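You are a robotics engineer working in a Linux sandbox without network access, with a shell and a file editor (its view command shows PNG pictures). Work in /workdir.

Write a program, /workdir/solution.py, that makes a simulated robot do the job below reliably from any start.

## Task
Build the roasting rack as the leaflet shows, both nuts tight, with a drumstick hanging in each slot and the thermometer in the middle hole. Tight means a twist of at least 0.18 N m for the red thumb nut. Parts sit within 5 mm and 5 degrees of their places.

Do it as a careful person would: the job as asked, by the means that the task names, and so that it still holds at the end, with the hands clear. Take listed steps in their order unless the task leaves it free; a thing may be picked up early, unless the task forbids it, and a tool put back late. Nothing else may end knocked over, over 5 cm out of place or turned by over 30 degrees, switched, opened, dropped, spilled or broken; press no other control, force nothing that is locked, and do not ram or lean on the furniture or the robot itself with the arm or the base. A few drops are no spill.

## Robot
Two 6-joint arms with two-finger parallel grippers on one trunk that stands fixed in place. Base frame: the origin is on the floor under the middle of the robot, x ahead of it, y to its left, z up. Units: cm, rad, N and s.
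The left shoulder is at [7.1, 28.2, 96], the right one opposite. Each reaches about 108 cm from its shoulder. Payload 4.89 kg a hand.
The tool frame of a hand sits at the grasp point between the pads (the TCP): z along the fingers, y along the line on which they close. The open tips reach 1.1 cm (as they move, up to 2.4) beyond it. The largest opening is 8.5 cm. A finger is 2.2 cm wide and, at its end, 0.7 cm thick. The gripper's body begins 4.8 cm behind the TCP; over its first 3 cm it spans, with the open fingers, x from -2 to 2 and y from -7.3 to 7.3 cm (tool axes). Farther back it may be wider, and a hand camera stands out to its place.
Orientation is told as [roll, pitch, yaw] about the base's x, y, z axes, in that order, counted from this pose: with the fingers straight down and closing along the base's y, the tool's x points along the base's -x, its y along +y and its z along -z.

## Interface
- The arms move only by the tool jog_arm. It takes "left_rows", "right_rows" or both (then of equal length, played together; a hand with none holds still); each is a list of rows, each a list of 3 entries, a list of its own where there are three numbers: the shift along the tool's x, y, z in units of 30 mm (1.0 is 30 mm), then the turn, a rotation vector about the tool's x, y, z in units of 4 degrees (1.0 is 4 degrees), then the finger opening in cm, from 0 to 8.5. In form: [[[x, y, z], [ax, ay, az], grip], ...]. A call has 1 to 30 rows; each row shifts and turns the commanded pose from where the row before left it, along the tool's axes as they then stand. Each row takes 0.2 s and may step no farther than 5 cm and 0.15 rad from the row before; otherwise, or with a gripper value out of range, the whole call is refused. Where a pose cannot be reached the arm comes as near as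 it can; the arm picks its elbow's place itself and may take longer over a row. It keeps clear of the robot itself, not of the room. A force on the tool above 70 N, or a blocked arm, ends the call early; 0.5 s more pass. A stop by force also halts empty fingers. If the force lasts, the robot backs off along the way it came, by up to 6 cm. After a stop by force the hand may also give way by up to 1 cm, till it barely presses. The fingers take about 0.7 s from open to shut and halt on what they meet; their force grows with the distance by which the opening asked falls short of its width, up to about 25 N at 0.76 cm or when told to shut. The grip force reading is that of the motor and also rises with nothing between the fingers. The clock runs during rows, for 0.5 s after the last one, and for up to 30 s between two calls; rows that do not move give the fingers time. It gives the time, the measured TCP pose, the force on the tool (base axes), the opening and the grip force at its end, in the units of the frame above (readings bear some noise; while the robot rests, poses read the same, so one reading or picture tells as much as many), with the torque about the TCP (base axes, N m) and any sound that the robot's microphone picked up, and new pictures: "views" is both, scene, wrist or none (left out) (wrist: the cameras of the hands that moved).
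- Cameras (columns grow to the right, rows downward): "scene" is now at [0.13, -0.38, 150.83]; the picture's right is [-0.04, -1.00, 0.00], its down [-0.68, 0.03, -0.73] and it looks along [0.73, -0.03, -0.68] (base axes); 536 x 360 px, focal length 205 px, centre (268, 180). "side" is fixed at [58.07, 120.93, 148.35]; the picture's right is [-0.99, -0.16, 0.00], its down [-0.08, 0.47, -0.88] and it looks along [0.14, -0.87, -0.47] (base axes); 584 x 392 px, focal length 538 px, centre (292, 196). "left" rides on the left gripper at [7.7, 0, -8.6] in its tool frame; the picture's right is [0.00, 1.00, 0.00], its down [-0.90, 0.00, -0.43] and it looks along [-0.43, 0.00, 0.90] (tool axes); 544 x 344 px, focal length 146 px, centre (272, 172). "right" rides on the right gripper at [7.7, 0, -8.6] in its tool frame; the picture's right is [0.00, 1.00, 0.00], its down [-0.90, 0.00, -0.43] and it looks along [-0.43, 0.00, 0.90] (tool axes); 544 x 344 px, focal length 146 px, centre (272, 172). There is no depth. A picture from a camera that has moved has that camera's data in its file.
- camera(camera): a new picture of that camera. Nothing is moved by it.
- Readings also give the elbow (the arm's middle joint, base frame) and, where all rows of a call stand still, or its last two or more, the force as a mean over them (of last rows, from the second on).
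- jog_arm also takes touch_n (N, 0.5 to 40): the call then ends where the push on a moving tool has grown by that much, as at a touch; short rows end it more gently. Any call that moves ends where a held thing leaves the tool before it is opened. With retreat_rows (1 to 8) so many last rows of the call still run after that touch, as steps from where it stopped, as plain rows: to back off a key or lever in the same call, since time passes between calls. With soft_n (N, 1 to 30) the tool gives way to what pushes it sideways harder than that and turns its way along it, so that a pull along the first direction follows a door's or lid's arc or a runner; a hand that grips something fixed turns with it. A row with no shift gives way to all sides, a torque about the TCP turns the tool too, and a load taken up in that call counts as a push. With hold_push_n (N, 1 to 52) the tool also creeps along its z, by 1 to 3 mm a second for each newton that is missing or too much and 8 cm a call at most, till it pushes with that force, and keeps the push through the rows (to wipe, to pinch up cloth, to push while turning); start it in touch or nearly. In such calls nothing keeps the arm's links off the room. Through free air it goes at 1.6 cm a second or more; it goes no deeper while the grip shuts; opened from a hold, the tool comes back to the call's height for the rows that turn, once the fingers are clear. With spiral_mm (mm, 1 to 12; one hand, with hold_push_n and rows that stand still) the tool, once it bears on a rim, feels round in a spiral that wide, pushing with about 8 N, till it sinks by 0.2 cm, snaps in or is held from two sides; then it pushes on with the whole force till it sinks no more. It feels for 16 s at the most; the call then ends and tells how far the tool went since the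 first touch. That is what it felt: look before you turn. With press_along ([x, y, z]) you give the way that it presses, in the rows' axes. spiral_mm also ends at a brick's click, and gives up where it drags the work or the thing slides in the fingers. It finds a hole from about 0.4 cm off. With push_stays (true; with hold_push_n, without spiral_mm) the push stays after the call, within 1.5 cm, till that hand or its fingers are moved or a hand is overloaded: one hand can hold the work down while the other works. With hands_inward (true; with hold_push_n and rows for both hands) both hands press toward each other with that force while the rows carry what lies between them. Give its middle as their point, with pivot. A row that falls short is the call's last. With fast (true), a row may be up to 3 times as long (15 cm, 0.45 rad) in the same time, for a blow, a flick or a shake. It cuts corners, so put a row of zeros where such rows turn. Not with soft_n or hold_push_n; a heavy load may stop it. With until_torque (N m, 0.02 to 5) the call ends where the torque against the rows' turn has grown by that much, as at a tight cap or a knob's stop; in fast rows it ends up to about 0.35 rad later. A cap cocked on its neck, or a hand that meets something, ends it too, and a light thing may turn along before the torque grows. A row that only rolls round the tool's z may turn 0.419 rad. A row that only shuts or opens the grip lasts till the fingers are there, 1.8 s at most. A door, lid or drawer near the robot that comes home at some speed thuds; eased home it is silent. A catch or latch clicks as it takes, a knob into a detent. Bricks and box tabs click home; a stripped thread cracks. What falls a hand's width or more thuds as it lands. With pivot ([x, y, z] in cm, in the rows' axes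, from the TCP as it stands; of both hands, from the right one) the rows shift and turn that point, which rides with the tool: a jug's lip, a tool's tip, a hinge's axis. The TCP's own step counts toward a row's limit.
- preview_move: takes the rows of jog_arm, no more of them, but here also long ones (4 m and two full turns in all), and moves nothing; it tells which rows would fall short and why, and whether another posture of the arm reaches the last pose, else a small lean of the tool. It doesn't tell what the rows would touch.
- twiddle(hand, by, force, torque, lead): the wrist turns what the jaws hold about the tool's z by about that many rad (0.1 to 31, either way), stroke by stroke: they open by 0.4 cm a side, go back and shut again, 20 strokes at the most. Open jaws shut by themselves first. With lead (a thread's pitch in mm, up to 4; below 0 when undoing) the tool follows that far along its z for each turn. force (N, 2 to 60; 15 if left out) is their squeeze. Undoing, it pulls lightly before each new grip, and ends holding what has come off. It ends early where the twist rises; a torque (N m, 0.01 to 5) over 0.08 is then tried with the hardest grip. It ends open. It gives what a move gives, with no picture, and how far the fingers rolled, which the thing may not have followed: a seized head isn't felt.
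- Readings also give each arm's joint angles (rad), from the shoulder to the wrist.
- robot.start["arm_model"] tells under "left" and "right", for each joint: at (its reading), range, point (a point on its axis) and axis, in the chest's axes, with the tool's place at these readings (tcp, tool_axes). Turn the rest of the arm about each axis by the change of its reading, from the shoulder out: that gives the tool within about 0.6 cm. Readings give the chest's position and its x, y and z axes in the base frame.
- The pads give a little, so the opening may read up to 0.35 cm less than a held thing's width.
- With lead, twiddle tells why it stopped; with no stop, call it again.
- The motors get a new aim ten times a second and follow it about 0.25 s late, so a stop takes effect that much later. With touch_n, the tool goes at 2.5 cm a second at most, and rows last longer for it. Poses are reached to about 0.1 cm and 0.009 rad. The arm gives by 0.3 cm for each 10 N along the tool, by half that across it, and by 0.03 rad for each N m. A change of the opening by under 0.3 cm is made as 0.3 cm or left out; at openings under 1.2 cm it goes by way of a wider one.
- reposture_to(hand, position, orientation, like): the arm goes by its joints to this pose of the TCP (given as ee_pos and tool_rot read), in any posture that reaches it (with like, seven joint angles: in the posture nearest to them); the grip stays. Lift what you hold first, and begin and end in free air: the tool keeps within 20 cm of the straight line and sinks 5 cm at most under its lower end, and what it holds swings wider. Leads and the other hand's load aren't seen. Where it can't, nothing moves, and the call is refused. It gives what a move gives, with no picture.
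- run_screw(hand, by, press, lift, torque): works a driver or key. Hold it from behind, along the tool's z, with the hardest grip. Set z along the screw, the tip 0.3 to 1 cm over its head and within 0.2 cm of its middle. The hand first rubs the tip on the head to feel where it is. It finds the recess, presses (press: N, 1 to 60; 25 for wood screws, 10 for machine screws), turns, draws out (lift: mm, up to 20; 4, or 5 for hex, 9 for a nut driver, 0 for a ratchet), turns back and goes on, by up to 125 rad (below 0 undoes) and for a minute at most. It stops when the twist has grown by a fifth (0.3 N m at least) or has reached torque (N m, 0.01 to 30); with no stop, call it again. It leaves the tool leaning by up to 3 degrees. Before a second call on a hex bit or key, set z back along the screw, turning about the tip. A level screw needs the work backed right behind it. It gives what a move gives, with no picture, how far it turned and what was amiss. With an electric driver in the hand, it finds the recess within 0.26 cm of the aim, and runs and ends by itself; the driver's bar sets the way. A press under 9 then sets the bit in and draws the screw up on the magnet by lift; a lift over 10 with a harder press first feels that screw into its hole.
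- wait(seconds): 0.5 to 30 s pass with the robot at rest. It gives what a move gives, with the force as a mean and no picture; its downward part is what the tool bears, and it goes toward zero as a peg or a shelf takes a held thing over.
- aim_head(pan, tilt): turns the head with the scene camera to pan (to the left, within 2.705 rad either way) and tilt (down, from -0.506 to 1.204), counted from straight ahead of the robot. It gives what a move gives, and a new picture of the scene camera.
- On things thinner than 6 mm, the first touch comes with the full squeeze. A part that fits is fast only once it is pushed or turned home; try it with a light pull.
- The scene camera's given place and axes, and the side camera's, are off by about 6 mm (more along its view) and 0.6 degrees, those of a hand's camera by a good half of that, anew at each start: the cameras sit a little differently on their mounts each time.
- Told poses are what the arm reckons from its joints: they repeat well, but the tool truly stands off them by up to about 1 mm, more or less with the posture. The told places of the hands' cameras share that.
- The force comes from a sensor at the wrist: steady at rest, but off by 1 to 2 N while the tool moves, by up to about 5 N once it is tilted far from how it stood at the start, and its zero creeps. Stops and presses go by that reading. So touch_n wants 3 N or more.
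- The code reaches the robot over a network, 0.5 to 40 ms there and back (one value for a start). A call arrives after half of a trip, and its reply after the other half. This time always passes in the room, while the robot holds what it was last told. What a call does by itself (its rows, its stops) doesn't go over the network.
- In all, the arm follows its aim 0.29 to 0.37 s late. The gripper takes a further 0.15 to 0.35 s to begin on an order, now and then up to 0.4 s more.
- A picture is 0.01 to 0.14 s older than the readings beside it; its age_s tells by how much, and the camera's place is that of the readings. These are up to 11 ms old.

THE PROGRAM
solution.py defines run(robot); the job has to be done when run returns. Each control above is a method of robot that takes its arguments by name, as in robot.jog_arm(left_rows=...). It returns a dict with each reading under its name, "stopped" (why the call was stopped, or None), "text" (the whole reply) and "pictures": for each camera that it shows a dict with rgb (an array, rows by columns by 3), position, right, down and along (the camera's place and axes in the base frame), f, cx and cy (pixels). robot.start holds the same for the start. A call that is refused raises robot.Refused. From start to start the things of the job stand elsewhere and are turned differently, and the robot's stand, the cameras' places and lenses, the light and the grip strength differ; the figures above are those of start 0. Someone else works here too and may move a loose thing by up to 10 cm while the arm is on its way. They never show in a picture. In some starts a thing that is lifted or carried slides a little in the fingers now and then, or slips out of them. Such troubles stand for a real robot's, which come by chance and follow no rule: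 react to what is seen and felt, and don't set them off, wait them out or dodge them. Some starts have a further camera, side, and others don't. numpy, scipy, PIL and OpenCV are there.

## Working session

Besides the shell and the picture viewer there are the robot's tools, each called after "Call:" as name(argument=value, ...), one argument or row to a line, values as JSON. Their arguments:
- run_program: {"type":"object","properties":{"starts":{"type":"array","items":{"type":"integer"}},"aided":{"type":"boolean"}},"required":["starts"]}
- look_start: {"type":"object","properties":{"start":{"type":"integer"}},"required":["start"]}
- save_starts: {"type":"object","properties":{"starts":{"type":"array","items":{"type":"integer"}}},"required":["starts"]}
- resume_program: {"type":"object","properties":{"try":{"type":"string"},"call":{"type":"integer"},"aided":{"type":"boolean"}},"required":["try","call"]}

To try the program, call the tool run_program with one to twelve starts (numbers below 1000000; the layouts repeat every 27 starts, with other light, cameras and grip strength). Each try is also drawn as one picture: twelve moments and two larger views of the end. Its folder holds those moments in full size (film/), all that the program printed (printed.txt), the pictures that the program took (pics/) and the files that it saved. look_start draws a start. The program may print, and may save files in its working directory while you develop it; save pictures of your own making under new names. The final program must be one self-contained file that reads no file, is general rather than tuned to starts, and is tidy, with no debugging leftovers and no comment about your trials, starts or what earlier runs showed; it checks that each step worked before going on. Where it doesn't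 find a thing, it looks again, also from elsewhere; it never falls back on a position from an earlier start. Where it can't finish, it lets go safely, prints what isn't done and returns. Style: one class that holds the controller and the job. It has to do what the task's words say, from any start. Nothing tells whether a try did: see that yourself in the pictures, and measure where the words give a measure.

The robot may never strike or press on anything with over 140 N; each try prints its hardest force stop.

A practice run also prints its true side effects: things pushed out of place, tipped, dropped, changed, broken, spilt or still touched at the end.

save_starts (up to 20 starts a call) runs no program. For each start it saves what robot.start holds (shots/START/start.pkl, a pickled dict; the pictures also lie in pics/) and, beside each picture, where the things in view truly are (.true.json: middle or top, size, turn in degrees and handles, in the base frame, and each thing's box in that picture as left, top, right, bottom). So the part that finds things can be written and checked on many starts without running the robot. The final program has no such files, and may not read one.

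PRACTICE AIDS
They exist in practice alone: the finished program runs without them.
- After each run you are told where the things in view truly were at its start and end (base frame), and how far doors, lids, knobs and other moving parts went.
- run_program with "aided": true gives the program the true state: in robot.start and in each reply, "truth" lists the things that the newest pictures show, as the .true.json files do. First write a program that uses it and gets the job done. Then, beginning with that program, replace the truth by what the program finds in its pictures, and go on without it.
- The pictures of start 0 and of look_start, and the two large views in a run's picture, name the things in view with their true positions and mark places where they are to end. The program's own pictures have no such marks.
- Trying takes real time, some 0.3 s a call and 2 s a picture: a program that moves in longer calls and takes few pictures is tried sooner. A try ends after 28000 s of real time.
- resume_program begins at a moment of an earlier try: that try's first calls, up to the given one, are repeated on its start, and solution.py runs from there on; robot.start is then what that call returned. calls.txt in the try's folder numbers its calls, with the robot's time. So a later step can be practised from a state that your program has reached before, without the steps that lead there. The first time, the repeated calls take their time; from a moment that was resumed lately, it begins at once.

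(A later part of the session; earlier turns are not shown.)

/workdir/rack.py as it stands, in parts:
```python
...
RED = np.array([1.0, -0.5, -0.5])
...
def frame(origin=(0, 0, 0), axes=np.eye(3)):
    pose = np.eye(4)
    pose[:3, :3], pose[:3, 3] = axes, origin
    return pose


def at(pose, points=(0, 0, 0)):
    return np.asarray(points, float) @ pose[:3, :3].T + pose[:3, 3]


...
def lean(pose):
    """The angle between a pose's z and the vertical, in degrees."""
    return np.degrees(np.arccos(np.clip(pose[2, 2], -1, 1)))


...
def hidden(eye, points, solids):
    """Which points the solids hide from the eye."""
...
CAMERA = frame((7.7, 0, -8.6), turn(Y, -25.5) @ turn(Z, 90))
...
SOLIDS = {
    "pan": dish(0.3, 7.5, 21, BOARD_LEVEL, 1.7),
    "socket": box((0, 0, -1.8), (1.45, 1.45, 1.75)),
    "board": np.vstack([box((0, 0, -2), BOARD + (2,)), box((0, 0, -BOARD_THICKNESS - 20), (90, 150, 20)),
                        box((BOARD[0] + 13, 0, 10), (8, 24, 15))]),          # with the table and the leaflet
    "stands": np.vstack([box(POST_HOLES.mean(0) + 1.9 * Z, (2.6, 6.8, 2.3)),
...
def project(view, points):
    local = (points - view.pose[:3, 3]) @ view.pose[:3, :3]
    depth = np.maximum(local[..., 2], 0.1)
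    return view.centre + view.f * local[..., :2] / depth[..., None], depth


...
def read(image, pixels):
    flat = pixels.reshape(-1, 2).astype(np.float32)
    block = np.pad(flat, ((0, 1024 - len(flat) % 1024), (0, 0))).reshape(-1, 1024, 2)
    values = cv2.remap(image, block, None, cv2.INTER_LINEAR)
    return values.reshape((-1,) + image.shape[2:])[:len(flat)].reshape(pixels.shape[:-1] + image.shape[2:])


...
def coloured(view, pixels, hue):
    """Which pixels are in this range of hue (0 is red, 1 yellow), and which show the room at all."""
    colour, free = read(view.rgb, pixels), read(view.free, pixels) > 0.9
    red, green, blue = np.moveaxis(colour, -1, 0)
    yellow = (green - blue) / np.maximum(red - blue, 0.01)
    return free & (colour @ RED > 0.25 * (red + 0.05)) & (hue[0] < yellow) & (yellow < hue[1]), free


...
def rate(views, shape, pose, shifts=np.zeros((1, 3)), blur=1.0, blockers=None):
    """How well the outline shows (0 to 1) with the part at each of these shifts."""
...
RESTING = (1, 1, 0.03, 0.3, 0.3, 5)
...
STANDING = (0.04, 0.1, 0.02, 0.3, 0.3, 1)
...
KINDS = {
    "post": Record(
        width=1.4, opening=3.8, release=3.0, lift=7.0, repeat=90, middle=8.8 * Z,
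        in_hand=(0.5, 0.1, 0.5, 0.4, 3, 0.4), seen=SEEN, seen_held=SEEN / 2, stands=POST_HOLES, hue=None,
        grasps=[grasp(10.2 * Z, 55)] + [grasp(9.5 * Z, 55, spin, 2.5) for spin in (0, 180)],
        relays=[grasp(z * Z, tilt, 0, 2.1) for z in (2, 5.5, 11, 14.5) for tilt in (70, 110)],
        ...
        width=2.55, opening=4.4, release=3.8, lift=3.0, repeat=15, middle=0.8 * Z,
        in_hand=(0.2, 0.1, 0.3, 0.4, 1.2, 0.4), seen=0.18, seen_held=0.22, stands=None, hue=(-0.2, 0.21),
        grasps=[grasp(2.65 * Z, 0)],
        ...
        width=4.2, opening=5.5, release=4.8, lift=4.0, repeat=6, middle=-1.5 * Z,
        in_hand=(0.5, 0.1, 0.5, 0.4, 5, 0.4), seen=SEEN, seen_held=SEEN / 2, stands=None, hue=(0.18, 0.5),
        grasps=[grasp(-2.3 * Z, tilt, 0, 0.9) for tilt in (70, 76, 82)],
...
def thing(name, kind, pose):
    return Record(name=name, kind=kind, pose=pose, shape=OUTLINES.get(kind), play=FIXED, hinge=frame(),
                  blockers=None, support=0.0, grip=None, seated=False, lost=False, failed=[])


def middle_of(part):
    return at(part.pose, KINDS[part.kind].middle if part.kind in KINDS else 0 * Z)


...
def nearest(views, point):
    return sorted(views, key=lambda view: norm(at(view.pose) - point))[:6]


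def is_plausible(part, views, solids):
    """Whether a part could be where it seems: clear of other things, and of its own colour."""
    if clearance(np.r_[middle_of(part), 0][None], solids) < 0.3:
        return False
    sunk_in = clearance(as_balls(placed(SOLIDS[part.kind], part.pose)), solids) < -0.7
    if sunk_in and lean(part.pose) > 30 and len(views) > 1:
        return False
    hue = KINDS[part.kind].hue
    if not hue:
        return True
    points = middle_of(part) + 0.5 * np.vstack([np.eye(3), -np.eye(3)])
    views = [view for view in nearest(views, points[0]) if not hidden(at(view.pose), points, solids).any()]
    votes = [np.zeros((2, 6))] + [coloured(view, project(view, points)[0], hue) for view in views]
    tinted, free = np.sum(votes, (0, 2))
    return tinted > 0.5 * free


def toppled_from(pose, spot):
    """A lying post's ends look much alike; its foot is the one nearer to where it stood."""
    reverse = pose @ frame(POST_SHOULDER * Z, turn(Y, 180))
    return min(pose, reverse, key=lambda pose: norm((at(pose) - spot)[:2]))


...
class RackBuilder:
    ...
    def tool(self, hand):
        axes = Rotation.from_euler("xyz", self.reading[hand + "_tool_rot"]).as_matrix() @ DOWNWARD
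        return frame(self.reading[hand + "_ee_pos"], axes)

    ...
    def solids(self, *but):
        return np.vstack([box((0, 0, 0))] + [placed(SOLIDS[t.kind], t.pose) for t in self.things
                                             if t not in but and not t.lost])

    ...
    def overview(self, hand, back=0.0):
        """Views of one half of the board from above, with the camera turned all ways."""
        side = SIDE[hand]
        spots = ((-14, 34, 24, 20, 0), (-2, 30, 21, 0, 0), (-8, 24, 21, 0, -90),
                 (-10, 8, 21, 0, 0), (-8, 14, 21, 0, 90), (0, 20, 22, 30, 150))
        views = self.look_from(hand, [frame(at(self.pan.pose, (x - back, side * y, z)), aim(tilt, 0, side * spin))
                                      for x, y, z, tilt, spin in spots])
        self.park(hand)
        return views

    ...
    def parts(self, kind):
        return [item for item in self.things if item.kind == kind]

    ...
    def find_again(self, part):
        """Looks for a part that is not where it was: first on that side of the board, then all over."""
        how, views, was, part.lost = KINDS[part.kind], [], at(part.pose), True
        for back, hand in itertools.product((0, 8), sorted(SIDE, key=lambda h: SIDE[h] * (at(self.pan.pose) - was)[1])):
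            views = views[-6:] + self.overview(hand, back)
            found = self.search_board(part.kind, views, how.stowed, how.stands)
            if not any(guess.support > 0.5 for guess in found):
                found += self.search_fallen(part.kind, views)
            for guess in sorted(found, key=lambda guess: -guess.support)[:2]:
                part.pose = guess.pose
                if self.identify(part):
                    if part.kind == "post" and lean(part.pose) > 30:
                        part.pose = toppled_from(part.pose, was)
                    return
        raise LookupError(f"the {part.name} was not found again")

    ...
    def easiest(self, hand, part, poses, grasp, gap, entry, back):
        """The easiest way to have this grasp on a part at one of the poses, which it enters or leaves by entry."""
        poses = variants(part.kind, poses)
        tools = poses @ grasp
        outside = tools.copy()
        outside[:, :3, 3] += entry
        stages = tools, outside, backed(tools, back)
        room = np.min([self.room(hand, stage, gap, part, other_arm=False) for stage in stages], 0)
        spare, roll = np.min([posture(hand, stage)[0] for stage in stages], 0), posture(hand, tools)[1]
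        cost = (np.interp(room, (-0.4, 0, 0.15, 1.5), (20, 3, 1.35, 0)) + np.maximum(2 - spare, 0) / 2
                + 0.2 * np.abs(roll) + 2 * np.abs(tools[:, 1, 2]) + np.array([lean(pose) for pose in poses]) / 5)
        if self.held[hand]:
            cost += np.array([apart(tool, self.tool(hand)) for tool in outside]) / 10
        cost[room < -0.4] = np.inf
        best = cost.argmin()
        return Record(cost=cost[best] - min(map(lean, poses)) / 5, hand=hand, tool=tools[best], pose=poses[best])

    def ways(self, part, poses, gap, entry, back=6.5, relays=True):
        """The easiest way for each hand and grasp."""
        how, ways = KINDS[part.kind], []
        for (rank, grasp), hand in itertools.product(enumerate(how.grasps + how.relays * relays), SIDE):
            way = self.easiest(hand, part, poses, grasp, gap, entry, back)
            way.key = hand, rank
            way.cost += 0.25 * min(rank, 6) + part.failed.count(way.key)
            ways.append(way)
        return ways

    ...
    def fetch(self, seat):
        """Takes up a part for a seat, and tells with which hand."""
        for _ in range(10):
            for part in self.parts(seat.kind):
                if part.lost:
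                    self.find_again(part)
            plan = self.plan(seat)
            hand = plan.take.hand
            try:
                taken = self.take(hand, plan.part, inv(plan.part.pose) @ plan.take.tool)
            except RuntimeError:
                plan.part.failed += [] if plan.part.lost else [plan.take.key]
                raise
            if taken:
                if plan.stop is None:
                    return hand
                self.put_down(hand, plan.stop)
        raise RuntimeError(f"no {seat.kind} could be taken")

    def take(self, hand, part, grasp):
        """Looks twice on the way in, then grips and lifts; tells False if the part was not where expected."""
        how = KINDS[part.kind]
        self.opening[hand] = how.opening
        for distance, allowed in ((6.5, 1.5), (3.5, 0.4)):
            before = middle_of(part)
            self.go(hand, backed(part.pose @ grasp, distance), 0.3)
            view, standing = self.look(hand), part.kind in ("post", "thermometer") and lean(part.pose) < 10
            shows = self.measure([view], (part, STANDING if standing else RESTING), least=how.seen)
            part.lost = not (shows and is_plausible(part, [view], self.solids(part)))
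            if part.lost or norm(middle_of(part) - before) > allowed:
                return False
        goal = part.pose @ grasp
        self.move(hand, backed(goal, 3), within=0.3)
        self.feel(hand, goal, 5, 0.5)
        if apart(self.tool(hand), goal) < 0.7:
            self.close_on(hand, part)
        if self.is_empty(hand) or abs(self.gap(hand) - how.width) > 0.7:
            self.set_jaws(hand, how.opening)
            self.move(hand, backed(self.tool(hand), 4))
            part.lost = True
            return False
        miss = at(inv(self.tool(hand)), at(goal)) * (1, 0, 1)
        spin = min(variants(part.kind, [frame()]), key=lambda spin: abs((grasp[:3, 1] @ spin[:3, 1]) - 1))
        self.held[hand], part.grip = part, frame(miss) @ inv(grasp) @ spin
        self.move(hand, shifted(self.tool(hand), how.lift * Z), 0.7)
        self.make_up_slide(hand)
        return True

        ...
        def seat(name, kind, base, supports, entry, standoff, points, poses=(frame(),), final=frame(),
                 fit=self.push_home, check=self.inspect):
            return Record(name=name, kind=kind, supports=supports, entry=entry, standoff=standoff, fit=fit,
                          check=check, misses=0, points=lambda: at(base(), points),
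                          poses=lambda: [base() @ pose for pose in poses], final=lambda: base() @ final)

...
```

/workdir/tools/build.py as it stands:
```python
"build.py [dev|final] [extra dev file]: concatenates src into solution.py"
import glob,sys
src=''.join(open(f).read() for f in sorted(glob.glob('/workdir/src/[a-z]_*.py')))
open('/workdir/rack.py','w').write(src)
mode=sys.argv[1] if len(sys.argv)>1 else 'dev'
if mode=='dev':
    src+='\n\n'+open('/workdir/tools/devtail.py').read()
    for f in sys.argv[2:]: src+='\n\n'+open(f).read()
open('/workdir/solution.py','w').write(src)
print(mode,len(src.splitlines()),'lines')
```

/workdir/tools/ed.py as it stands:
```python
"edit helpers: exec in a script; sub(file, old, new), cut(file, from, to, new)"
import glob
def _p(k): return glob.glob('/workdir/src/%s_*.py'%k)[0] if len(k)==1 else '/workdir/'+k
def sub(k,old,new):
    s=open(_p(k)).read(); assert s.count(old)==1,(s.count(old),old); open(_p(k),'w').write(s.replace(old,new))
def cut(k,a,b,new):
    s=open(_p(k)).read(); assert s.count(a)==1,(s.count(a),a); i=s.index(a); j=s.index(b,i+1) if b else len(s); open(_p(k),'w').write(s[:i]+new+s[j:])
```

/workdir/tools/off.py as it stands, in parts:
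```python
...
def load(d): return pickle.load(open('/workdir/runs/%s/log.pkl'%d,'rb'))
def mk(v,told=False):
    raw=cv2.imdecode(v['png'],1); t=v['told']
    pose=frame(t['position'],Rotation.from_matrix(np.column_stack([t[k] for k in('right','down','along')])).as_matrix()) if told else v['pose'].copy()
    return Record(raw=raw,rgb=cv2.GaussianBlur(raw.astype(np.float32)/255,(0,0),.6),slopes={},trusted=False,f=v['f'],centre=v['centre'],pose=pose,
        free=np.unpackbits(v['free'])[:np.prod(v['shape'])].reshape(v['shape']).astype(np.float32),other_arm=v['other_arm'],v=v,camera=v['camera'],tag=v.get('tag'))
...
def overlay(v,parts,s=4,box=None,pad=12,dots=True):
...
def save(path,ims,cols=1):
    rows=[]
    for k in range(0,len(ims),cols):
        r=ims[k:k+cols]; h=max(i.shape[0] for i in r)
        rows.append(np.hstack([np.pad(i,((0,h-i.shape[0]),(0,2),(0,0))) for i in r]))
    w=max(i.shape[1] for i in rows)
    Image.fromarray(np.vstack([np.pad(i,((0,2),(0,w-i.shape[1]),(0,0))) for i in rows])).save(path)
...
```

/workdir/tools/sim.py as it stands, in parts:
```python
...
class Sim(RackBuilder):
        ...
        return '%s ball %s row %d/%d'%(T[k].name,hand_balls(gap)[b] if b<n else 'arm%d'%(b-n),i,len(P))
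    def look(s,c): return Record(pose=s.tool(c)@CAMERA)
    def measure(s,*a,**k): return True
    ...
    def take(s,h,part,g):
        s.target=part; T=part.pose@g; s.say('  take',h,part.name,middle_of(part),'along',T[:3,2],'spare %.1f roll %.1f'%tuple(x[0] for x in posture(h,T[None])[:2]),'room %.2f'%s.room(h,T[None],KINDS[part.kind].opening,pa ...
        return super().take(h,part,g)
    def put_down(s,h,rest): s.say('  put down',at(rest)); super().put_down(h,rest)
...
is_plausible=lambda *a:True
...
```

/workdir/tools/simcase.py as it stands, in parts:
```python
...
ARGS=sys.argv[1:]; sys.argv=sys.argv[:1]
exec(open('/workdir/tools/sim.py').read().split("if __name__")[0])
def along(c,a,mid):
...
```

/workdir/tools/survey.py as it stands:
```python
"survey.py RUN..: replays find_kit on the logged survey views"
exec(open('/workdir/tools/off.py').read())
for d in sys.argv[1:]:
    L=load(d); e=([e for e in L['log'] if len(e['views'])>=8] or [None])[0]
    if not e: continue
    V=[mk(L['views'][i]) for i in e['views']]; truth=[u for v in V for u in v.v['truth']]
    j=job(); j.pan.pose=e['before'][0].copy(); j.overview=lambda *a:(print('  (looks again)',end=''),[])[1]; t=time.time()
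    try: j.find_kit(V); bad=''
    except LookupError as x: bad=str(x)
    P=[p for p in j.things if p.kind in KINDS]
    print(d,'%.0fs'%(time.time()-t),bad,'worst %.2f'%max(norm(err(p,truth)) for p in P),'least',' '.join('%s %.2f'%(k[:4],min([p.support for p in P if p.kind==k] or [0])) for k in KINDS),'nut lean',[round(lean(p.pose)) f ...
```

View /workdir/v/a.png

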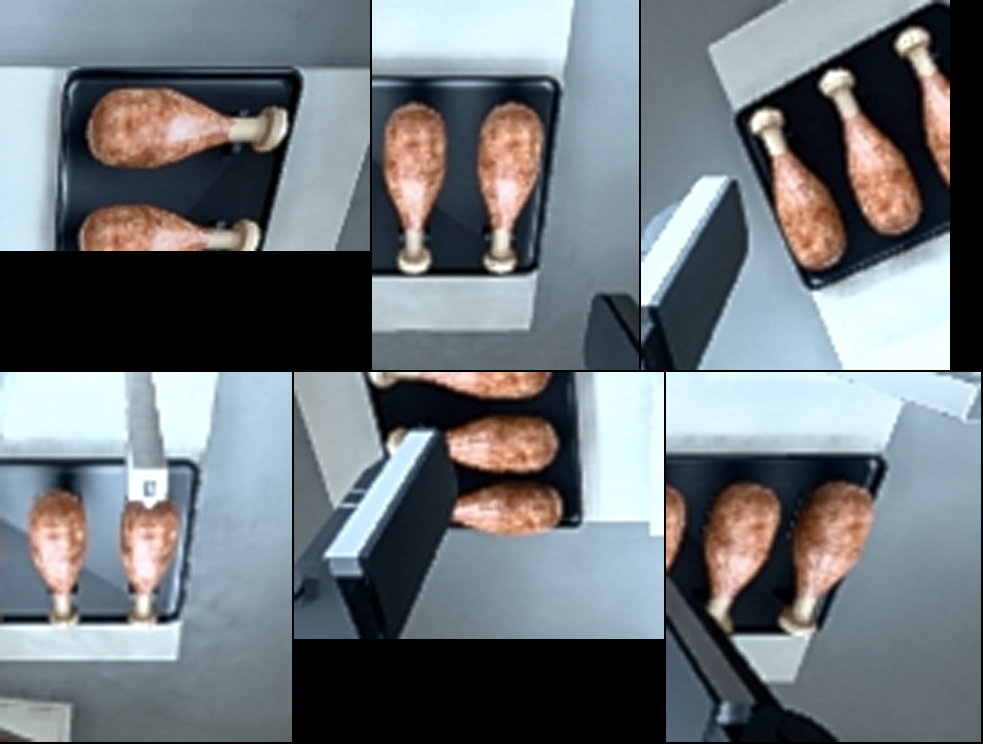

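```bash
cd /workdir && cat > /tmp/e4.py <<'E'
exec(open('/workdir/tools/ed.py').read())
cut('e','''    points = middle_of(part) + 0.5''','''

def toppled_from''','''    points = at(part.pose, SOLIDS[part.kind][0, :3]) + 0.5 * np.vstack([np.eye(3), -np.eye(3)])
    votes = [coloured(view, project(view, points)[0], hue) & ~hidden(at(view.pose), points, solids)
             for view in nearest(views, points[0])]
    tinted, free = np.sum(votes, (0, 2))
    return tinted > 0.4 * free
''')
sub('d','''colour @ RED > 0.25 * (red + 0.05)''','''colour @ RED > 0.2 * (red + 0.05)''')
sub('e','hue=(-0.2, 0.21)','hue=(-0.25, 0.25)')
sub('e','hue=(0.18, 0.5)','hue=(0.13, 0.5)')
cut('f','''            view, standing = self.look(hand)''','''        goal = part.pose @ grasp''','''            view, standing = self.look(hand), part.kind in ("post", "thermometer") and lean(part.pose) < 10
            if not hidden(at(view.pose), before[None], self.solids(part))[0]:
                shows = self.measure([view], (part, STANDING if standing else RESTING), least=how.seen)
                part.lost = not (shows and (part.support > 0.45 or is_plausible(part, [view], self.solids(part))))
            if part.lost or norm(middle_of(part) - before) > allowed:
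                return False
''')
sub('f','''        self.held[hand], part.grip = part, frame(miss) @ inv(grasp) @ spin
''','''        self.held[hand], part.grip, part.tried = part, frame(miss) @ inv(grasp) @ spin, []
''')
sub('e','failed=[])','tried=[])')
sub('f','''        if self.held[hand]:
            cost += np.array''','''        cost += 1.5 * hidden(at(poses[0], KINDS[part.kind].middle), (stages[2] @ CAMERA)[:, :3, 3], self.solids(part))
        cost += sum(norm(tools - way.tool, axis=(1, 2)) < 1 for way in part.tried if way.hand == hand)
        if self.held[hand]:
            cost += np.array''')
sub('f','''            way.key = hand, rank
            way.cost += 0.25 * min(rank, 6) + part.failed.count(way.key)
''','''            way.cost += 0.25 * min(rank, 6)
''')
cut('f','''        for _ in range(10):
            for part in self.parts(seat.kind):''','''    def take(self''','''        for _ in range(10):
            for part in self.parts(seat.kind):
                if part.lost:
                    self.find_again(part)
            plan = self.plan(seat)
            plan.part.tried.append(plan.take)
            if self.take(plan.take.hand, plan.part, inv(plan.part.pose) @ plan.take.tool):
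                if plan.stop is None:
                    return plan.take.hand
                self.put_down(plan.take.hand, plan.stop)
        raise LookupError(f"no {seat.kind} could be taken")

''')
sub('tools/sim.py',"def look(s,c): return Record(pose=s.tool(c)@CAMERA)","def look(s,c): return Record(pose=s.tool(c)@CAMERA)")
E
python /tmp/e4.py; export OMP_NUM_THREADS=1 OPENBLAS_NUM_THREADS=1; (python tools/sim.py 10 -v > /tmp/c1.txt 2>&1 & python tools/survey.py 033_start136 033_start145 033_start153 033_start155 > /tmp/c2.txt 2>&1; wait); head -30 /tmp/c1.txt | cut -c1-220; cat /tmp/c2.txt
```

```text
the post in the right socket
  take left post 0 [70.5 27.5 84.6] along [ 0.82  0.   -0.57] spare 42.2 roll -0.0 room 1.57
  put  left along [ 0.82  0.   -0.57] spare 2.2 roll -0.4 room 4.98 watcher [  2. -19.   6.]
the post in the left socket
  take left post 1 [70.5 34.5 84.6] along [ 0.82  0.   -0.57] spare 44.0 roll 0.1 room 3.96
  put  left along [ 0.82  0.   -0.57] spare 24.3 roll -0.1 room 4.98 watcher [  4. -20.  13.]
the rail
  take right rail [97.1 -4.  77.2] along [ 0.64  0.   -0.77] spare 8.6 roll -2.9 room 0.88
  put  right along [ 0.64  0.   -0.77] spare 19.3 roll -2.8 room 13.33 watcher [ 47.  45. 124.]
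the right nut
  take right nut 1 [ 72.7 -47.3  76.2] along [ 0.  0. -1.] spare 25.8 roll -2.1 room 0.50
  put  right along [ 0.  0. -1.] spare 8.1 roll -1.8 room 1.12 watcher [-18.  16.  15.]
the left nut
  take left nut 0 [ 71.6 -17.9  76.2] along [ 0.  0. -1.] spare 3.6 roll -0.1 room 0.50
  put  left along [ 0.  0. -1.] spare 5.9 roll 0.3 room 1.12 watcher [  2. -23.   7.]
the drumstick in slot 3
  take right drumstick 4 [ 85.5 -37.4  77.9] along [-0.34  0.   -0.94] spare 4.2 roll -0.1 room 0.47
  put  right along [ 0.94  0.   -0.34] spare 21.6 roll 0.1 room 2.81 watcher [-13.   1.  12.]
the drumstick in slot 2
  take right drumstick 5 [ 85.5 -44.   77.9] along [-0.34 -0.2  -0.92] spare 4.4 roll -0.0 room 0.30
  put  right along [ 0.89  0.29 -0.34] spare 26.5 roll -0.1 room 0.25 watcher [-14.   3.  10.]
the drumstick in slot 1
  take right drumstick 3 [ 85.5 -30.8  77.9] along [-0.24  0.2  -0.95] spare 7.0 roll -0.1 room 0.35
  put  right along [ 0.92  0.3  -0.24] spare 27.6 roll -0.1 room 0.14 watcher [-14.  -0.  10.]
the drumstick in slot 4
  take left drumstick 1 [85.5 29.4 77.9] along [-0.34  0.   -0.94] spare 3.4 roll 0.0 room 0.47
  put  left along [ 0.89 -0.29 -0.34] spare 20.1 roll -0.0 room 0.25 watcher [-14.  -3.  10.]
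the drumstick in slot 5
  take left drumstick 0 [85.5 36.  77.9] along [-0.34  0.2  -0.92] spare 3.7 roll -0.0 room 0.30
  put  left along [ 0.89 -0.29 -0.34] spare 23.0 roll 0.0 room 0.25 watcher [-14.  -3.  10.]
033_start136 17s  worst 0.19 least post 0.34 rail 0.61 nut 0.55 drum 0.55 ther 0.42 nut lean [0, 0]
  (looks again)  (looks again)033_start145 36s 1 of 2 nuts were found worst 0.19 least post 0.39 rail 0.51 nut 0.00 drum 0.48 ther 0.45 nut lean []
033_start153 22s  worst 0.19 least post 0.49 rail 0.53 nut 0.39 drum 0.56 ther 0.44 nut lean [0, 90]
033_start155 17s  worst 0.21 least post 0.44 rail 0.57 nut 0.42 drum 0.52 ther 0.43 nut lean [0, 0]
```

```bash
cd /workdir && grep -E "nut" runs/033_start145/dev.txt | head -8 | cut -c1-150; cat > /tmp/p5.py <<'E'
exec(open('/workdir/tools/off.py').read())
L=load('033_start145'); e=[e for e in L['log'] if e['after'] and e['after'][0]['kind']=='nut'][0]; V=[mk(L['views'][i]) for i in e['views']]; B=e['after'][0]['blockers']
p=thing('d','nut',frame((72.75,-47.3,75.4))); p.blockers=B; ims=[]
for v in nearest(V,at(p.pose)):
    pts=middle_of(p)+.5*np.vstack([np.eye(3),-np.eye(3)]); c=read(v.rgb,project(v,pts)[0])
    print(coloured(v,project(v,pts)[0],KINDS['nut'].hue)[0]*1,coloured(v,project(v,pts)[0],KINDS['nut'].hue)[1]*1,hidden(at(v.pose),pts,B)*1,'y',(c[:,1]-c[:,2])/(c[:,0]-c[:,2]),rate([v],p.shape,p.pose,blockers=B))
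    ims.append(overlay(v,[p],370,pad=30))
save('/workdir/v/a.png',ims,3)
E
python /tmp/p5.py
```

```text
  69.0   search nut 43.7s 1
  69.0   S7 nut 1 sup 0.40 at [ 71.67 -18.08  76.76] lean 90.0/0 E[ 0.07 -0.18  0.56]
 150.6   search nut 27.3s 2
 150.6   S8 nut 1 sup 0.44 at [ 71.74 -17.92  76.27] lean 0.0/0 E[ 0.14 -0.02  0.07]
 150.6   S8 nut 2 sup 0.41 at [ 72.8  -47.61  76.78] lean 89.9/0 E[ 0.1  -0.31  0.58]
 150.6   #84 identify nut 1
 175.2     -> I9 True nut 1 sup 0.42 at [ 71.64 -17.87  76.16] lean 0.1/0 E[ 0.04  0.03 -0.04] axis [-0. -0.  1.]
 175.2   #94 identify nut 2
[1 1 1 0 1 1] [1 1 1 1 1 1] [0 0 0 1 0 0] y [0.08 0.1  0.06 0.23 0.1  0.08] [0.53]
[1 0 0 0 0 0] [1 1 1 1 1 1] [0 1 1 1 1 1] y [0.09 0.28 0.35 0.93 0.22 0.23] [0.12]
[1 0 1 1 1 1] [1 1 1 1 1 1] [0 1 0 0 0 0] y [0.13 0.27 0.09 0.14 0.09 0.13] [0.26]
[1 1 1 1 1 1] [1 1 1 1 1 1] [0 0 0 0 0 0] y [0.09 0.12 0.09 0.13 0.09 0.1 ] [0.2]
[0 0 0 0 0 0] [1 1 1 1 1 1] [1 1 1 1 1 1] y [1.11 0.85 1.03 0.91 0.99 0.86] [0.]
[1 0 0 0 0 0] [1 1 1 1 1 1] [0 1 1 1 1 1] y [0.14 0.5  0.24 0.75 0.23 0.5 ] [0.05]
```

View /workdir/v/a.png

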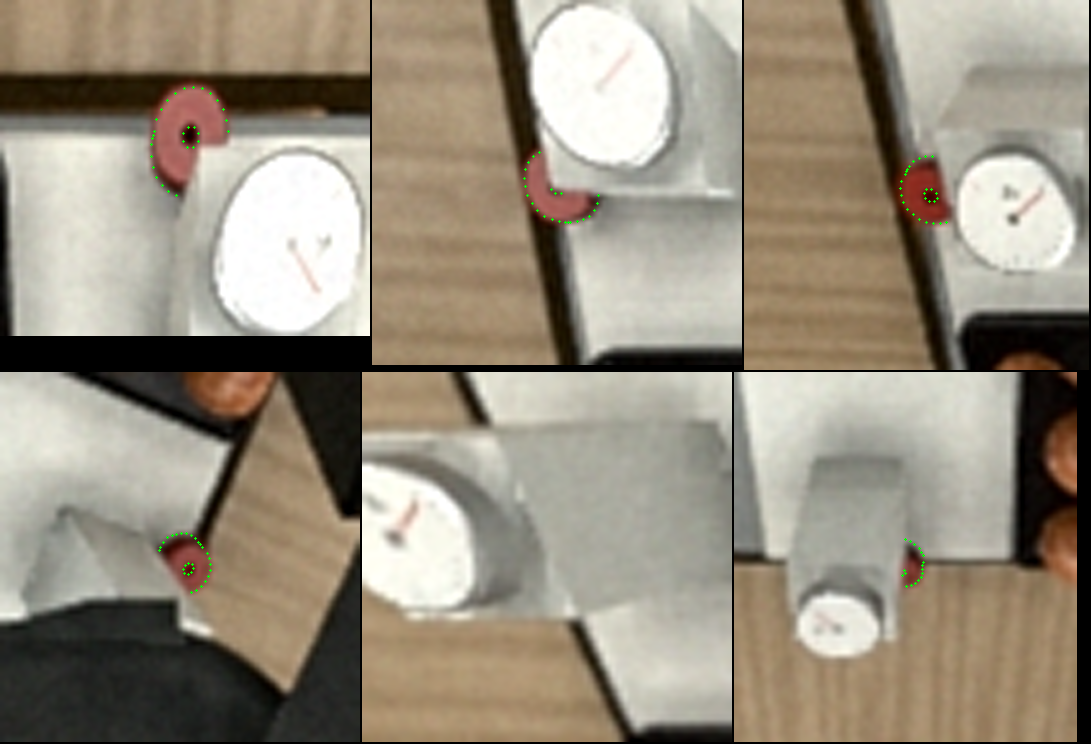

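```bash
cd /workdir && cat > /tmp/e5.py <<'E'
exec(open('/workdir/tools/ed.py').read())
sub('f','''        spots = ((-14, 34, 24, 20, 0), (-2, 30, 21, 0, 0), (-8, 24, 21, 0, -90),
''','''        spots = ((-14, 34, 24, 20, 0), (-3, 45, 21, 5, 0), (-2, 30, 21, 0, 0), (-8, 24, 21, 0, -90),
''')
sub('f','views = views[-6:] + self.overview','views = views[-7:] + self.overview')
E
python /tmp/e5.py; sed -n '/install the drumstick in slot 2/,/install the drumstick in slot 1/p' runs/033_start151/dev.txt | cut -c1-170 | sed 's/  */ /g' | head -48; grep -h -E "!!!|STOP" runs/033_start{5,147,149,151,153,155}/dev.txt | grep -v "held thing" | cut -c1-150
```

```text
 962.6 #366 install the drumstick in slot 2
 964.1 #367 take right drumstick 6
 974.7 M51 drumstick 6 sup 0.54 at [ 91.91 -44. 77.91] lean 90.0/90 E[-0.09 -0. 0.01] mv 0.08
 976.6 M52 drumstick 6 sup 0.50 at [ 91.92 -44.02 77.91] lean 90.0/90 E[-0.08 -0.02 0.01] mv 0.02
 977.5 #375 feel right
 979.3 -> False short [ 0. 0.03 -0.03] p [89.74, -43.85, 78.82] F [0.5, 0.8, 0.3] T [-0.09, 0.07, 0.05] gap 5.48/0.0
 979.3 #376 close_on right drumstick 6
 983.8 jaws 4.01 gap 4.21/4.1
 983.8 -> p [89.75, -43.85, 78.84] F [0.5, 0.7, 1.1] T [-0.1, 0.06, 0.05] gap 4.21/4.1
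 985.6 #381 align right the drumstick in slot 2
 997.6 S53 rail sup 0.41 at [89.12 -3.78 92.45] lean 0.0/0 E[ 0.12 0.22 -0.05]
 997.6 M54 drumstick 6 sup 0.45 at [ 82.7 -12.46 88.9 ] lean 6.8/6 E[ 0.2 0.04 -0. ] mv 0.21
 997.6 M54 rail sup 0.47 at [89.12 -3.83 92.46] lean 0.3/0 E[ 0.12 0.17 -0.04] mv 0.05
1001.4 S55 rail sup 0.35 at [89.18 -3.81 92.45] lean 0.0/0 E[ 0.18 0.19 -0.05]
1001.4 M56 drumstick 6 sup 0.44 at [ 83.61 -12.25 88.77] lean 6.0/5 E[ 0.11 -0.05 -0.03] mv 0.05
1001.4 M56 rail sup 0.41 at [89.27 -3.74 92.35] lean 0.2/0 E[ 0.27 0.26 -0.15] mv 0.15
1002.9 #394 feel right
1006.4 -> False short [ 0.02 -0.07 -0.04] p [86.51, -12.2, 86.61] F [-2.1, 1.7, 0.1] T [0.03, 0.16, -0.31] gap 4.21/3.9
1008.4 S57 rail sup 0.42 at [89.22 -3.83 92.45] lean 0.0/0 E[ 0.22 0.17 -0.05]
1008.4 M58 drumstick 6 sup 0.40 at [ 87.24 -12.24 88.75] lean 7.1/6 E[ 0.14 -0.04 -0.05] mv 0.28
1011.3 #400 align right the drumstick in slot 2
1016.9 S59 rail sup 0.47 at [89.15 -3.91 92.45] lean 0.0/0 E[ 0.15 0.09 -0.05]
1016.9 M60 drumstick 6 sup 0.39 at [ 83.18 -12.27 88.65] lean 0.5/1 E[ 0.18 0.03 -0.05] mv 0.03
1016.9 M60 rail sup 0.51 at [89.13 -3.93 92.45] lean 0.2/0 E[ 0.13 0.07 -0.05] mv 0.03
1020.8 S61 rail sup 0.44 at [89.14 -3.93 92.45] lean 0.0/0 E[ 0.14 0.07 -0.05]
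1020.8 M62 drumstick 6 sup 0.39 at [ 84.08 -12.35 88.78] lean 0.4/1 E[ 0.18 0.05 -0.02] mv 0.05
1020.8 M62 rail sup 0.48 at [89.13 -3.96 92.46] lean 0.3/0 E[ 0.13 0.04 -0.04] mv 0.03
1022.4 #412 feel right
1025.8 -> False short [0.05 0.01 0.03] p [87.35, -12.68, 86.71] F [-0.9, 2.7, -0.4] T [-0.05, 0.1, -0.31] gap 4.21/4.2
1027.8 S63 rail sup 0.45 at [89.2 -3.9 92.45] lean 0.0/0 E[ 0.2 0.1 -0.05]
1027.8 M64 drumstick 6 sup 0.40 at [ 88.05 -12.29 88.8 ] lean 2.5/2 E[0.15 0.01 0. ] mv 0.08
1027.8 #417 feel right
1031.2 -> True short [-0.03 0.01 -0.25] p [87.23, -12.68, 85.79] F [-0.4, 2.1, 0.2] T [-0.02, 0.09, -0.18] gap 4.21/3.7
1031.2 #418 release right drumstick 6
1035.3 #421 nudge right drumstick 6 the drumstick in slot 2
1043.5 #425 feel right
1047.1 -> False short [ 0.06 0.03 -0.04] p [85.1, -13.33, 94.91] F [-2.6, 1.8, 1.8] T [0.04, 0.02, -0.16] gap 0.0/20.4
1048.7 #427 inspect right drumstick 6 the drumstick in slot 2
1055.7 S65 rail sup 0.42 at [89.17 -3.81 92.45] lean 0.0/0 E[ 0.07 0.19 -0.05]
1055.7 M66 drumstick 6 sup 0.51 at [ 88.24 -12.37 87.61] lean 0.8/0 E[ 0.14 0.03 -0.19] mv 0.16
1055.7 #432 install the drumstick in slot 1
```

```bash
cd /workdir && python tools/build.py dev && python -c "import solution"
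```

```text
dev 1737 lines
```

Call:
run_program(
  starts=[136,145,138,143,144,146,156,157],
  aided=true,
)

```text
start 136: the program ran to its end; ended at 1367 s after 649 calls; force stops 0; side effects: none; picture: runs/034_start136/film.png
truly, at the start (base frame, cm): rack post middle [75.5, 39.5, 84.6], turned -90.0 degrees; rack post middle [75.5, 32.5, 84.6], turned -90.0 degrees; slotted rail middle [102.0, 1.0, 77.0], turned -90.0 degrees; spiced drumstick middle [92.0, 41.0, 77.9], turned -90.0 degrees; spiced drumstick middle [92.0, 34.4, 77.9], turned -90.0 degrees; spiced drumstick middle [92.0, 27.8, 77.9], turned -90.0 degrees; spiced drumstick middle [92.0, -25.8, 77.9], turned -90.0 degrees; spiced drumstick middle [92.0, -32.4, 77.9], turned -90.0 degrees; spiced drumstick middle [92.0, -39.0, 77.9], turned -90.0 degrees; oven thermometer middle [75.5, -37.5, 80.1], turned -90.0 degrees; red thumb nut middle [69.9, -7.6, 76.2], turned -59.0 degrees; red thumb nut middle [72.1, -32.4, 76.2], turned 166.0 degrees; ribbed meat tray middle [92.0, -32.4, 76.3], turned -90.0 degrees; right grocery cupboard drawer middle [23.8, 83.7, 78.3], slid to 0.0 (shut 0.0, open 36.0)
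truly, at the end (base frame, cm): rack post middle [89.1, 19.7, 84.6], turned -92.0 degrees; rack post middle [89.2, -17.5, 84.6], turned -91.0 degrees; slotted rail middle [89.0, 1.2, 92.5], turned -89.0 degrees; spiced drumstick middle [87.8, 9.6, 87.8], turned -92.0 degrees; spiced drumstick middle [87.9, 4.0, 87.8], turned -81.0 degrees; spiced drumstick middle [87.8, 15.3, 87.8], turned -66.0 degrees; spiced drumstick middle [88.1, -13.0, 87.8], turned -71.0 degrees; spiced drumstick middle [88.0, -1.7, 87.8], turned -74.0 degrees; spiced drumstick middle [88.1, -7.3, 87.8], turned -41.0 degrees; oven thermometer middle [90.8, 1.2, 89.9], turned -90.0 degrees; red thumb nut middle [89.1, 19.7, 93.5], turned -71.0 degrees; red thumb nut middle [89.2, -17.5, 93.5], turned 137.0 degrees
truly, parts that move: right grocery cupboard drawer slides from 0 (shut) to 360 (open) mm: 0 at the start, 0 to 0 on the way, 0 at the end
The rack is built.
real 1792 s, robot 1367 s, views 142

start 145: the program ran to its end; ended at 1381 s after 706 calls; force stops 0; side effects: leg broken; leg broken; picture: runs/034_start145/film.png
truly, at the start (base frame, cm): rack post middle [70.5, 34.5, 84.6], turned -90.0 degrees; rack post middle [70.5, 27.5, 84.6], turned -90.0 degrees; slotted rail middle [97.1, -4.0, 77.0], turned -90.0 degrees; spiced drumstick middle [87.0, 36.0, 77.9], turned -90.0 degrees; spiced drumstick middle [87.0, 29.4, 77.9], turned -90.0 degrees; spiced drumstick middle [87.0, 22.8, 77.9], turned -90.0 degrees; spiced drumstick middle [87.0, -30.8, 77.9], turned -90.0 degrees; spiced drumstick middle [87.0, -37.4, 77.9], turned -90.0 degrees; spiced drumstick middle [87.0, -44.0, 77.9], turned -90.0 degrees; oven thermometer middle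 [70.5, -42.5, 80.1], turned -90.0 degrees; red thumb nut middle [71.6, -17.9, 76.2], turned 178.0 degrees; red thumb nut middle [72.7, -47.3, 76.2], turned 89.0 degrees; ribbed meat tray middle [87.0, -37.4, 76.3], turned -90.0 degrees; white prep board middle [83.0, -4.0, 78.4], turned -90.0 degrees; drip pan middle [84.5, -4.0, 77.2], turned -90.0 degrees
truly, at the end (base frame, cm): rack post middle [84.2, 14.4, 84.6], turned -92.0 degrees; rack post middle [84.3, -22.8, 84.6], turned -91.0 degrees; slotted rail middle [84.2, -4.2, 92.5], turned -90.0 degrees; spiced drumstick middle [83.2, 4.3, 87.8], turned -110.0 degrees; spiced drumstick middle [83.1, -1.3, 87.8], turned -74.0 degrees; spiced drumstick middle [83.2, 10.1, 87.8], turned -88.0 degrees; spiced drumstick middle [83.3, -18.3, 87.8], turned -61.0 degrees; spiced drumstick middle [83.2, -7.0, 87.8], turned -73.0 degrees; spiced drumstick middle [83.3, -12.8, 87.8], turned -32.0 degrees; oven thermometer middle [85.8, -4.2, 89.9], turned -89.0 degrees; red thumb nut middle [84.2, 14.4, 93.5], turned 156.0 degrees; red thumb nut middle [84.3, -22.8, 93.5], turned 67.0 degrees
The rack is built.
real 1863 s, robot 1381 s, views 152

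start 138: the program ran to its end; ended at 1346 s after 635 calls; force stops 0; side effects: none; picture: runs/034_start138/film.png
truly, at the start (base frame, cm): rack post middle [70.5, 44.5, 84.6], turned -90.0 degrees; rack post middle [70.5, 37.5, 84.6], turned -90.0 degrees; slotted rail middle [97.0, 6.0, 77.0], turned -90.0 degrees; spiced drumstick middle [87.0, 46.0, 77.9], turned -90.0 degrees; spiced drumstick middle [87.0, 39.4, 77.9], turned -90.0 degrees; spiced drumstick middle [87.0, 32.8, 77.9], turned -90.0 degrees; spiced drumstick middle [87.0, -20.8, 77.9], turned -90.0 degrees; spiced drumstick middle [87.0, -27.4, 77.9], turned -90.0 degrees; spiced drumstick middle [87.0, -34.0, 77.9], turned -90.0 degrees; oven thermometer middle [70.5, -32.5, 80.1], turned -90.0 degrees; red thumb nut middle [73.8, -9.7, 76.2], turned 166.0 degrees; red thumb nut middle [66.4, -9.8, 76.2], turned 142.0 degrees
truly, at the end (base frame, cm): rack post middle [84.3, 24.6, 84.6], turned -92.0 degrees; rack post middle [84.3, -12.6, 84.6], turned -92.0 degrees; slotted rail middle [84.2, 6.1, 92.5], turned -90.0 degrees; spiced drumstick middle [83.3, 14.5, 87.8], turned -104.0 degrees; spiced drumstick middle [83.2, 9.0, 87.8], turned -73.0 degrees; spiced drumstick middle [83.2, 20.3, 87.8], turned -63.0 degrees; spiced drumstick middle [83.3, -8.0, 87.8], turned -73.0 degrees; spiced drumstick middle [83.2, 3.4, 87.8], turned -82.0 degrees; spiced drumstick middle [83.2, -2.3, 87.8], turned -60.0 degrees; oven thermometer middle [85.9, 6.1, 89.9], turned -90.0 degrees; red thumb nut middle [84.3, -12.6, 93.5], turned 151.0 degrees; red thumb nut middle [84.3, 24.6, 93.5], turned 119.0 degrees
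The rack is built.
real 1765 s, robot 1346 s, views 140

start 143: the program ran to its end; ended at 1364 s after 659 calls; force stops 0; side effects: none; picture: runs/034_start143/film.png
truly, at the start (base frame, cm): rack post middle [75.5, 34.5, 84.6], turned -90.0 degrees; rack post middle [75.5, 27.5, 84.6], turned -90.0 degrees; slotted rail middle [102.1, -4.0, 77.0], turned -90.0 degrees; spiced drumstick middle [92.0, 36.0, 77.9], turned -90.0 degrees; spiced drumstick middle [92.0, 29.4, 77.9], turned -90.0 degrees; spiced drumstick middle [92.0, 22.8, 77.9], turned -90.0 degrees; spiced drumstick middle [92.0, -30.8, 77.9], turned -90.0 degrees; spiced drumstick middle [92.0, -37.4, 77.9], turned -90.0 degrees; spiced drumstick middle [92.0, -44.0, 77.9], turned -90.0 degrees; oven thermometer middle [75.5, -42.5, 80.1], turned -90.0 degrees; red thumb nut middle [77.4, -10.8, 76.2], turned -85.0 degrees; red thumb nut middle [72.8, -14.0, 76.2], turned -82.0 degrees; ribbed meat tray middle [92.0, 29.4, 76.3], turned -90.0 degrees
truly, at the end (base frame, cm): rack post middle [89.3, 14.7, 84.6], turned -91.0 degrees; rack post middle [89.2, -22.5, 84.6], turned -91.0 degrees; slotted rail middle [89.0, -4.0, 92.5], turned -90.0 degrees; spiced drumstick middle [87.9, 4.4, 87.8], turned -93.0 degrees; spiced drumstick middle [88.0, -1.2, 87.8], turned -75.0 degrees; spiced drumstick middle [87.9, 10.3, 87.8], turned -69.0 degrees; spiced drumstick middle [88.0, -18.1, 87.8], turned -60.0 degrees; spiced drumstick middle [88.1, -6.8, 87.8], turned -75.0 degrees; spiced drumstick middle [88.0, -12.5, 87.8], turned -57.0 degrees; oven thermometer middle [90.6, -3.9, 90.0], turned -90.0 degrees; red thumb nut middle [89.1, -22.5, 93.5], turned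 -122.0 degrees; red thumb nut middle [89.2, 14.7, 93.5], turned -88.0 degrees
The rack is built.
real 1798 s, robot 1364 s, views 146

start 144: the program ran to its end; ended at 1539 s after 724 calls; force stops 0; side effects: none; picture: runs/034_start144/film.png
truly, at the start (base frame, cm): rack post middle [70.5, 44.5, 84.6], turned -90.0 degrees; rack post middle [70.5, 37.5, 84.6], turned -90.0 degrees; slotted rail middle [97.0, 6.0, 77.0], turned -90.0 degrees; spiced drumstick middle [87.0, 46.0, 77.9], turned -90.0 degrees; spiced drumstick middle [87.0, 39.4, 77.9], turned -90.0 degrees; spiced drumstick middle [87.0, 32.8, 77.9], turned -90.0 degrees; spiced drumstick middle [87.0, -20.8, 77.9], turned -90.0 degrees; spiced drumstick middle [87.0, -27.4, 77.9], turned -90.0 degrees; spiced drumstick middle [87.0, -34.0, 77.9], turned -90.0 degrees; oven thermometer middle [70.5, -32.5, 80.1], turned -90.0 degrees; red thumb nut middle [69.0, -5.5, 76.2], turned -76.0 degrees; red thumb nut middle [100.6, -22.6, 76.2], turned 48.0 degrees; ribbed meat tray middle [87.0, 39.4, 76.3], turned -90.0 degrees
truly, at the end (base frame, cm): rack post middle [84.3, -12.6, 84.6], turned -91.0 degrees; rack post middle [84.2, 24.6, 84.6], turned -92.0 degrees; slotted rail middle [84.1, 6.1, 92.5], turned -90.0 degrees; spiced drumstick middle [83.1, 14.7, 87.8], turned -106.0 degrees; spiced drumstick middle [83.1, 9.0, 87.8], turned -76.0 degrees; spiced drumstick middle [83.1, 20.3, 87.8], turned -72.0 degrees; spiced drumstick middle [83.2, -8.0, 87.8], turned -59.0 degrees; spiced drumstick middle [83.1, 3.2, 87.8], turned -80.0 degrees; spiced drumstick middle [83.2, -2.4, 87.8], turned -42.0 degrees; oven thermometer middle [85.9, 6.1,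 90.0], turned -91.0 degrees; red thumb nut middle [84.2, -12.6, 93.5], turned -95.0 degrees; red thumb nut middle [84.2, 24.6, 93.5], turned 28.0 degrees
The rack is built.
real 1957 s, robot 1538 s, views 160

start 146: the program ran to its end; ended at 2017 s after 941 calls; force stops 0; side effects: none; picture: runs/034_start146/film.png
truly, at the start (base frame, cm): rack post middle [70.5, 34.5, 84.6], turned -90.0 degrees; rack post middle [70.5, 27.5, 84.6], turned -90.0 degrees; slotted rail middle [97.1, -4.0, 77.0], turned -90.0 degrees; spiced drumstick middle [87.0, 36.0, 77.9], turned -90.0 degrees; spiced drumstick middle [87.0, 29.4, 77.9], turned -90.0 degrees; spiced drumstick middle [87.0, 22.8, 77.9], turned -90.0 degrees; spiced drumstick middle [87.0, -30.8, 77.9], turned -90.0 degrees; spiced drumstick middle [87.0, -37.4, 77.9], turned -90.0 degrees; spiced drumstick middle [87.0, -44.0, 77.9], turned -90.0 degrees; oven thermometer middle [70.5, -42.5, 80.1], turned -90.0 degrees; red thumb nut middle [69.3, -1.2, 76.2], turned 55.0 degrees; red thumb nut middle [71.8, -16.1, 76.2], turned 15.0 degrees; ribbed meat tray middle [87.0, -37.4, 76.3], turned -90.0 degrees; ribbed meat tray middle [87.0, 29.4, 76.3], turned -90.0 degrees
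truly, at the end (base frame, cm): rack post middle [84.2, 14.7, 84.6], turned -90.0 degrees; rack post middle [84.1, -22.6, 84.6], turned -90.0 degrees; slotted rail middle [84.0, -4.0, 92.5], turned -90.0 degrees; spiced drumstick middle [87.0, 36.0, 77.9], turned -90.0 degrees; spiced drumstick middle [87.0, 29.4, 77.9], turned -90.0 degrees; spiced drumstick middle [87.0, 22.8, 77.9], turned -90.0 degrees; spiced drumstick middle [87.0, -30.8, 77.9], turned -90.0 degrees; spiced drumstick middle [87.0, -37.4, 77.9], turned -90.0 degrees; spiced drumstick middle [87.0, -44.0, 77.9], turned -90.0 degrees; oven thermometer middle [70.5, -42.5, 80.1], turned -90.0 degrees; red thumb nut middle [72.8, 15.8, 76.2], turned 7.0 degrees; red thumb nut middle [84.1, -22.6, 93.5], turned 12.0 degrees
Trouble with the left nut: the nut 1 slipped out of the fingers.
Trouble with the left nut: the nut 1 did not catch its thread.
Trouble with the left nut: the nut 1 did not catch its thread.
Trouble with the left nut: the nut 1 did not catch its thread.
Trouble with the left nut: the nut 1 did not catch its thread.
Trouble with the left nut: the nut 1 did not catch its thread.
Trouble with the left nut: the nut 1 did not catch its thread.
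Stopped, as the left nut failed again and again. Not done: the left nut, the drumstick in slot 3, the drumstick in slot 2, the drumstick in slot 1, the drumstick in slot 4, the drumstick in slot 5, the drumstick in slot 6, the thermometer.
real 2835 s, robot 2017 s, views 160

start 156: the program ran to its end; ended at 1494 s after 742 calls; force stops 0; side effects: none; picture: runs/034_start156/film.png
truly, at the start (base frame, cm): rack post middle [75.5, 44.5, 84.6], turned -90.0 degrees; rack post middle [75.5, 37.5, 84.6], turned -90.0 degrees; slotted rail middle [102.0, 6.0, 77.0], turned -90.0 degrees; spiced drumstick middle [92.0, 46.0, 77.9], turned -90.0 degrees; spiced drumstick middle [92.0, 39.4, 77.9], turned -90.0 degrees; spiced drumstick middle [92.0, 32.8, 77.9], turned -90.0 degrees; spiced drumstick middle [92.0, -20.8, 77.9], turned -90.0 degrees; spiced drumstick middle [92.0, -27.4, 77.9], turned -90.0 degrees; spiced drumstick middle [92.0, -34.0, 77.9], turned -90.0 degrees; oven thermometer middle [75.5, -32.5, 80.1], turned -90.0 degrees; red thumb nut middle [73.2, 0.6, 76.2], turned -35.0 degrees; red thumb nut middle [76.8, -12.4, 76.2], turned 104.0 degrees; ribbed meat tray middle [92.0, -27.4, 76.3], turned -90.0 degrees
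truly, at the end (base frame, cm): rack post middle [89.1, 24.7, 84.6], turned -92.0 degrees; rack post middle [89.2, -12.5, 84.6], turned -89.0 degrees; slotted rail middle [89.1, 6.0, 92.5], turned -90.0 degrees; spiced drumstick middle [88.1, 14.6, 87.8], turned -88.0 degrees; spiced drumstick middle [88.1, 8.8, 87.8], turned -77.0 degrees; spiced drumstick middle [88.0, 20.1, 87.8], turned -52.0 degrees; spiced drumstick middle [88.0, -8.1, 87.8], turned -66.0 degrees; spiced drumstick middle [88.1, 3.1, 87.8], turned -75.0 degrees; spiced drumstick middle [88.0, -2.4, 87.8], turned -51.0 degrees; oven thermometer middle [90.7, 5.9, 89.9], turned -92.0 degrees; red thumb nut middle [89.1, 24.7, 93.5], turned -58.0 degrees; red thumb nut middle [89.2, -12.5, 93.5], turned 85.0 degrees
The rack is built.
real 1925 s, robot 1494 s, views 155

start 157: the program ran to its end; ended at 1408 s after 674 calls; force stops 0; side effects: none; picture: runs/034_start157/film.png
truly, at the start (base frame, cm): rack post middle [70.5, 49.5, 84.6], turned -90.0 degrees; rack post middle [70.5, 42.5, 84.6], turned -90.0 degrees; slotted rail middle [97.0, 11.0, 77.0], turned -90.0 degrees; spiced drumstick middle [87.0, 51.0, 77.9], turned -90.0 degrees; spiced drumstick middle [87.0, 44.4, 77.9], turned -90.0 degrees; spiced drumstick middle [87.0, 37.8, 77.9], turned -90.0 degrees; spiced drumstick middle [87.0, -15.8, 77.9], turned -90.0 degrees; spiced drumstick middle [87.0, -22.4, 77.9], turned -90.0 degrees; spiced drumstick middle [87.0, -29.0, 77.9], turned -90.0 degrees; oven thermometer middle [70.5, -27.5, 80.1], turned -90.0 degrees; red thumb nut middle [63.2, 0.7, 75.2], turned 92.0 degrees; red thumb nut middle [73.1, -7.3, 76.2], turned 137.0 degrees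; ribbed meat tray middle [87.0, -22.4, 76.3], turned -90.0 degrees
truly, at the end (base frame, cm): rack post middle [84.1, 29.6, 84.6], turned -90.0 degrees; rack post middle [84.1, -7.5, 84.6], turned -90.0 degrees; slotted rail middle [83.8, 10.9, 92.5], turned -90.0 degrees; spiced drumstick middle [82.7, 19.4, 87.8], turned -106.0 degrees; spiced drumstick middle [82.8, 13.8, 87.8], turned -77.0 degrees; spiced drumstick middle [82.8, 25.2, 87.8], turned -59.0 degrees; spiced drumstick middle [83.0, -3.2, 87.8], turned -65.0 degrees; spiced drumstick middle [82.9, 8.0, 87.8], turned -74.0 degrees; spiced drumstick middle [82.9, 2.5, 87.8], turned -56.0 degrees; oven thermometer middle [85.5, 11.0, 90.0], turned -93.0 degrees; red thumb nut middle [83.9, 29.6, 93.5], turned -85.0 degrees; red thumb nut middle [84.0, -7.5, 93.5], turned 113.0 degrees
The rack is built.
real 1866 s, robot 1408 s, views 146
```

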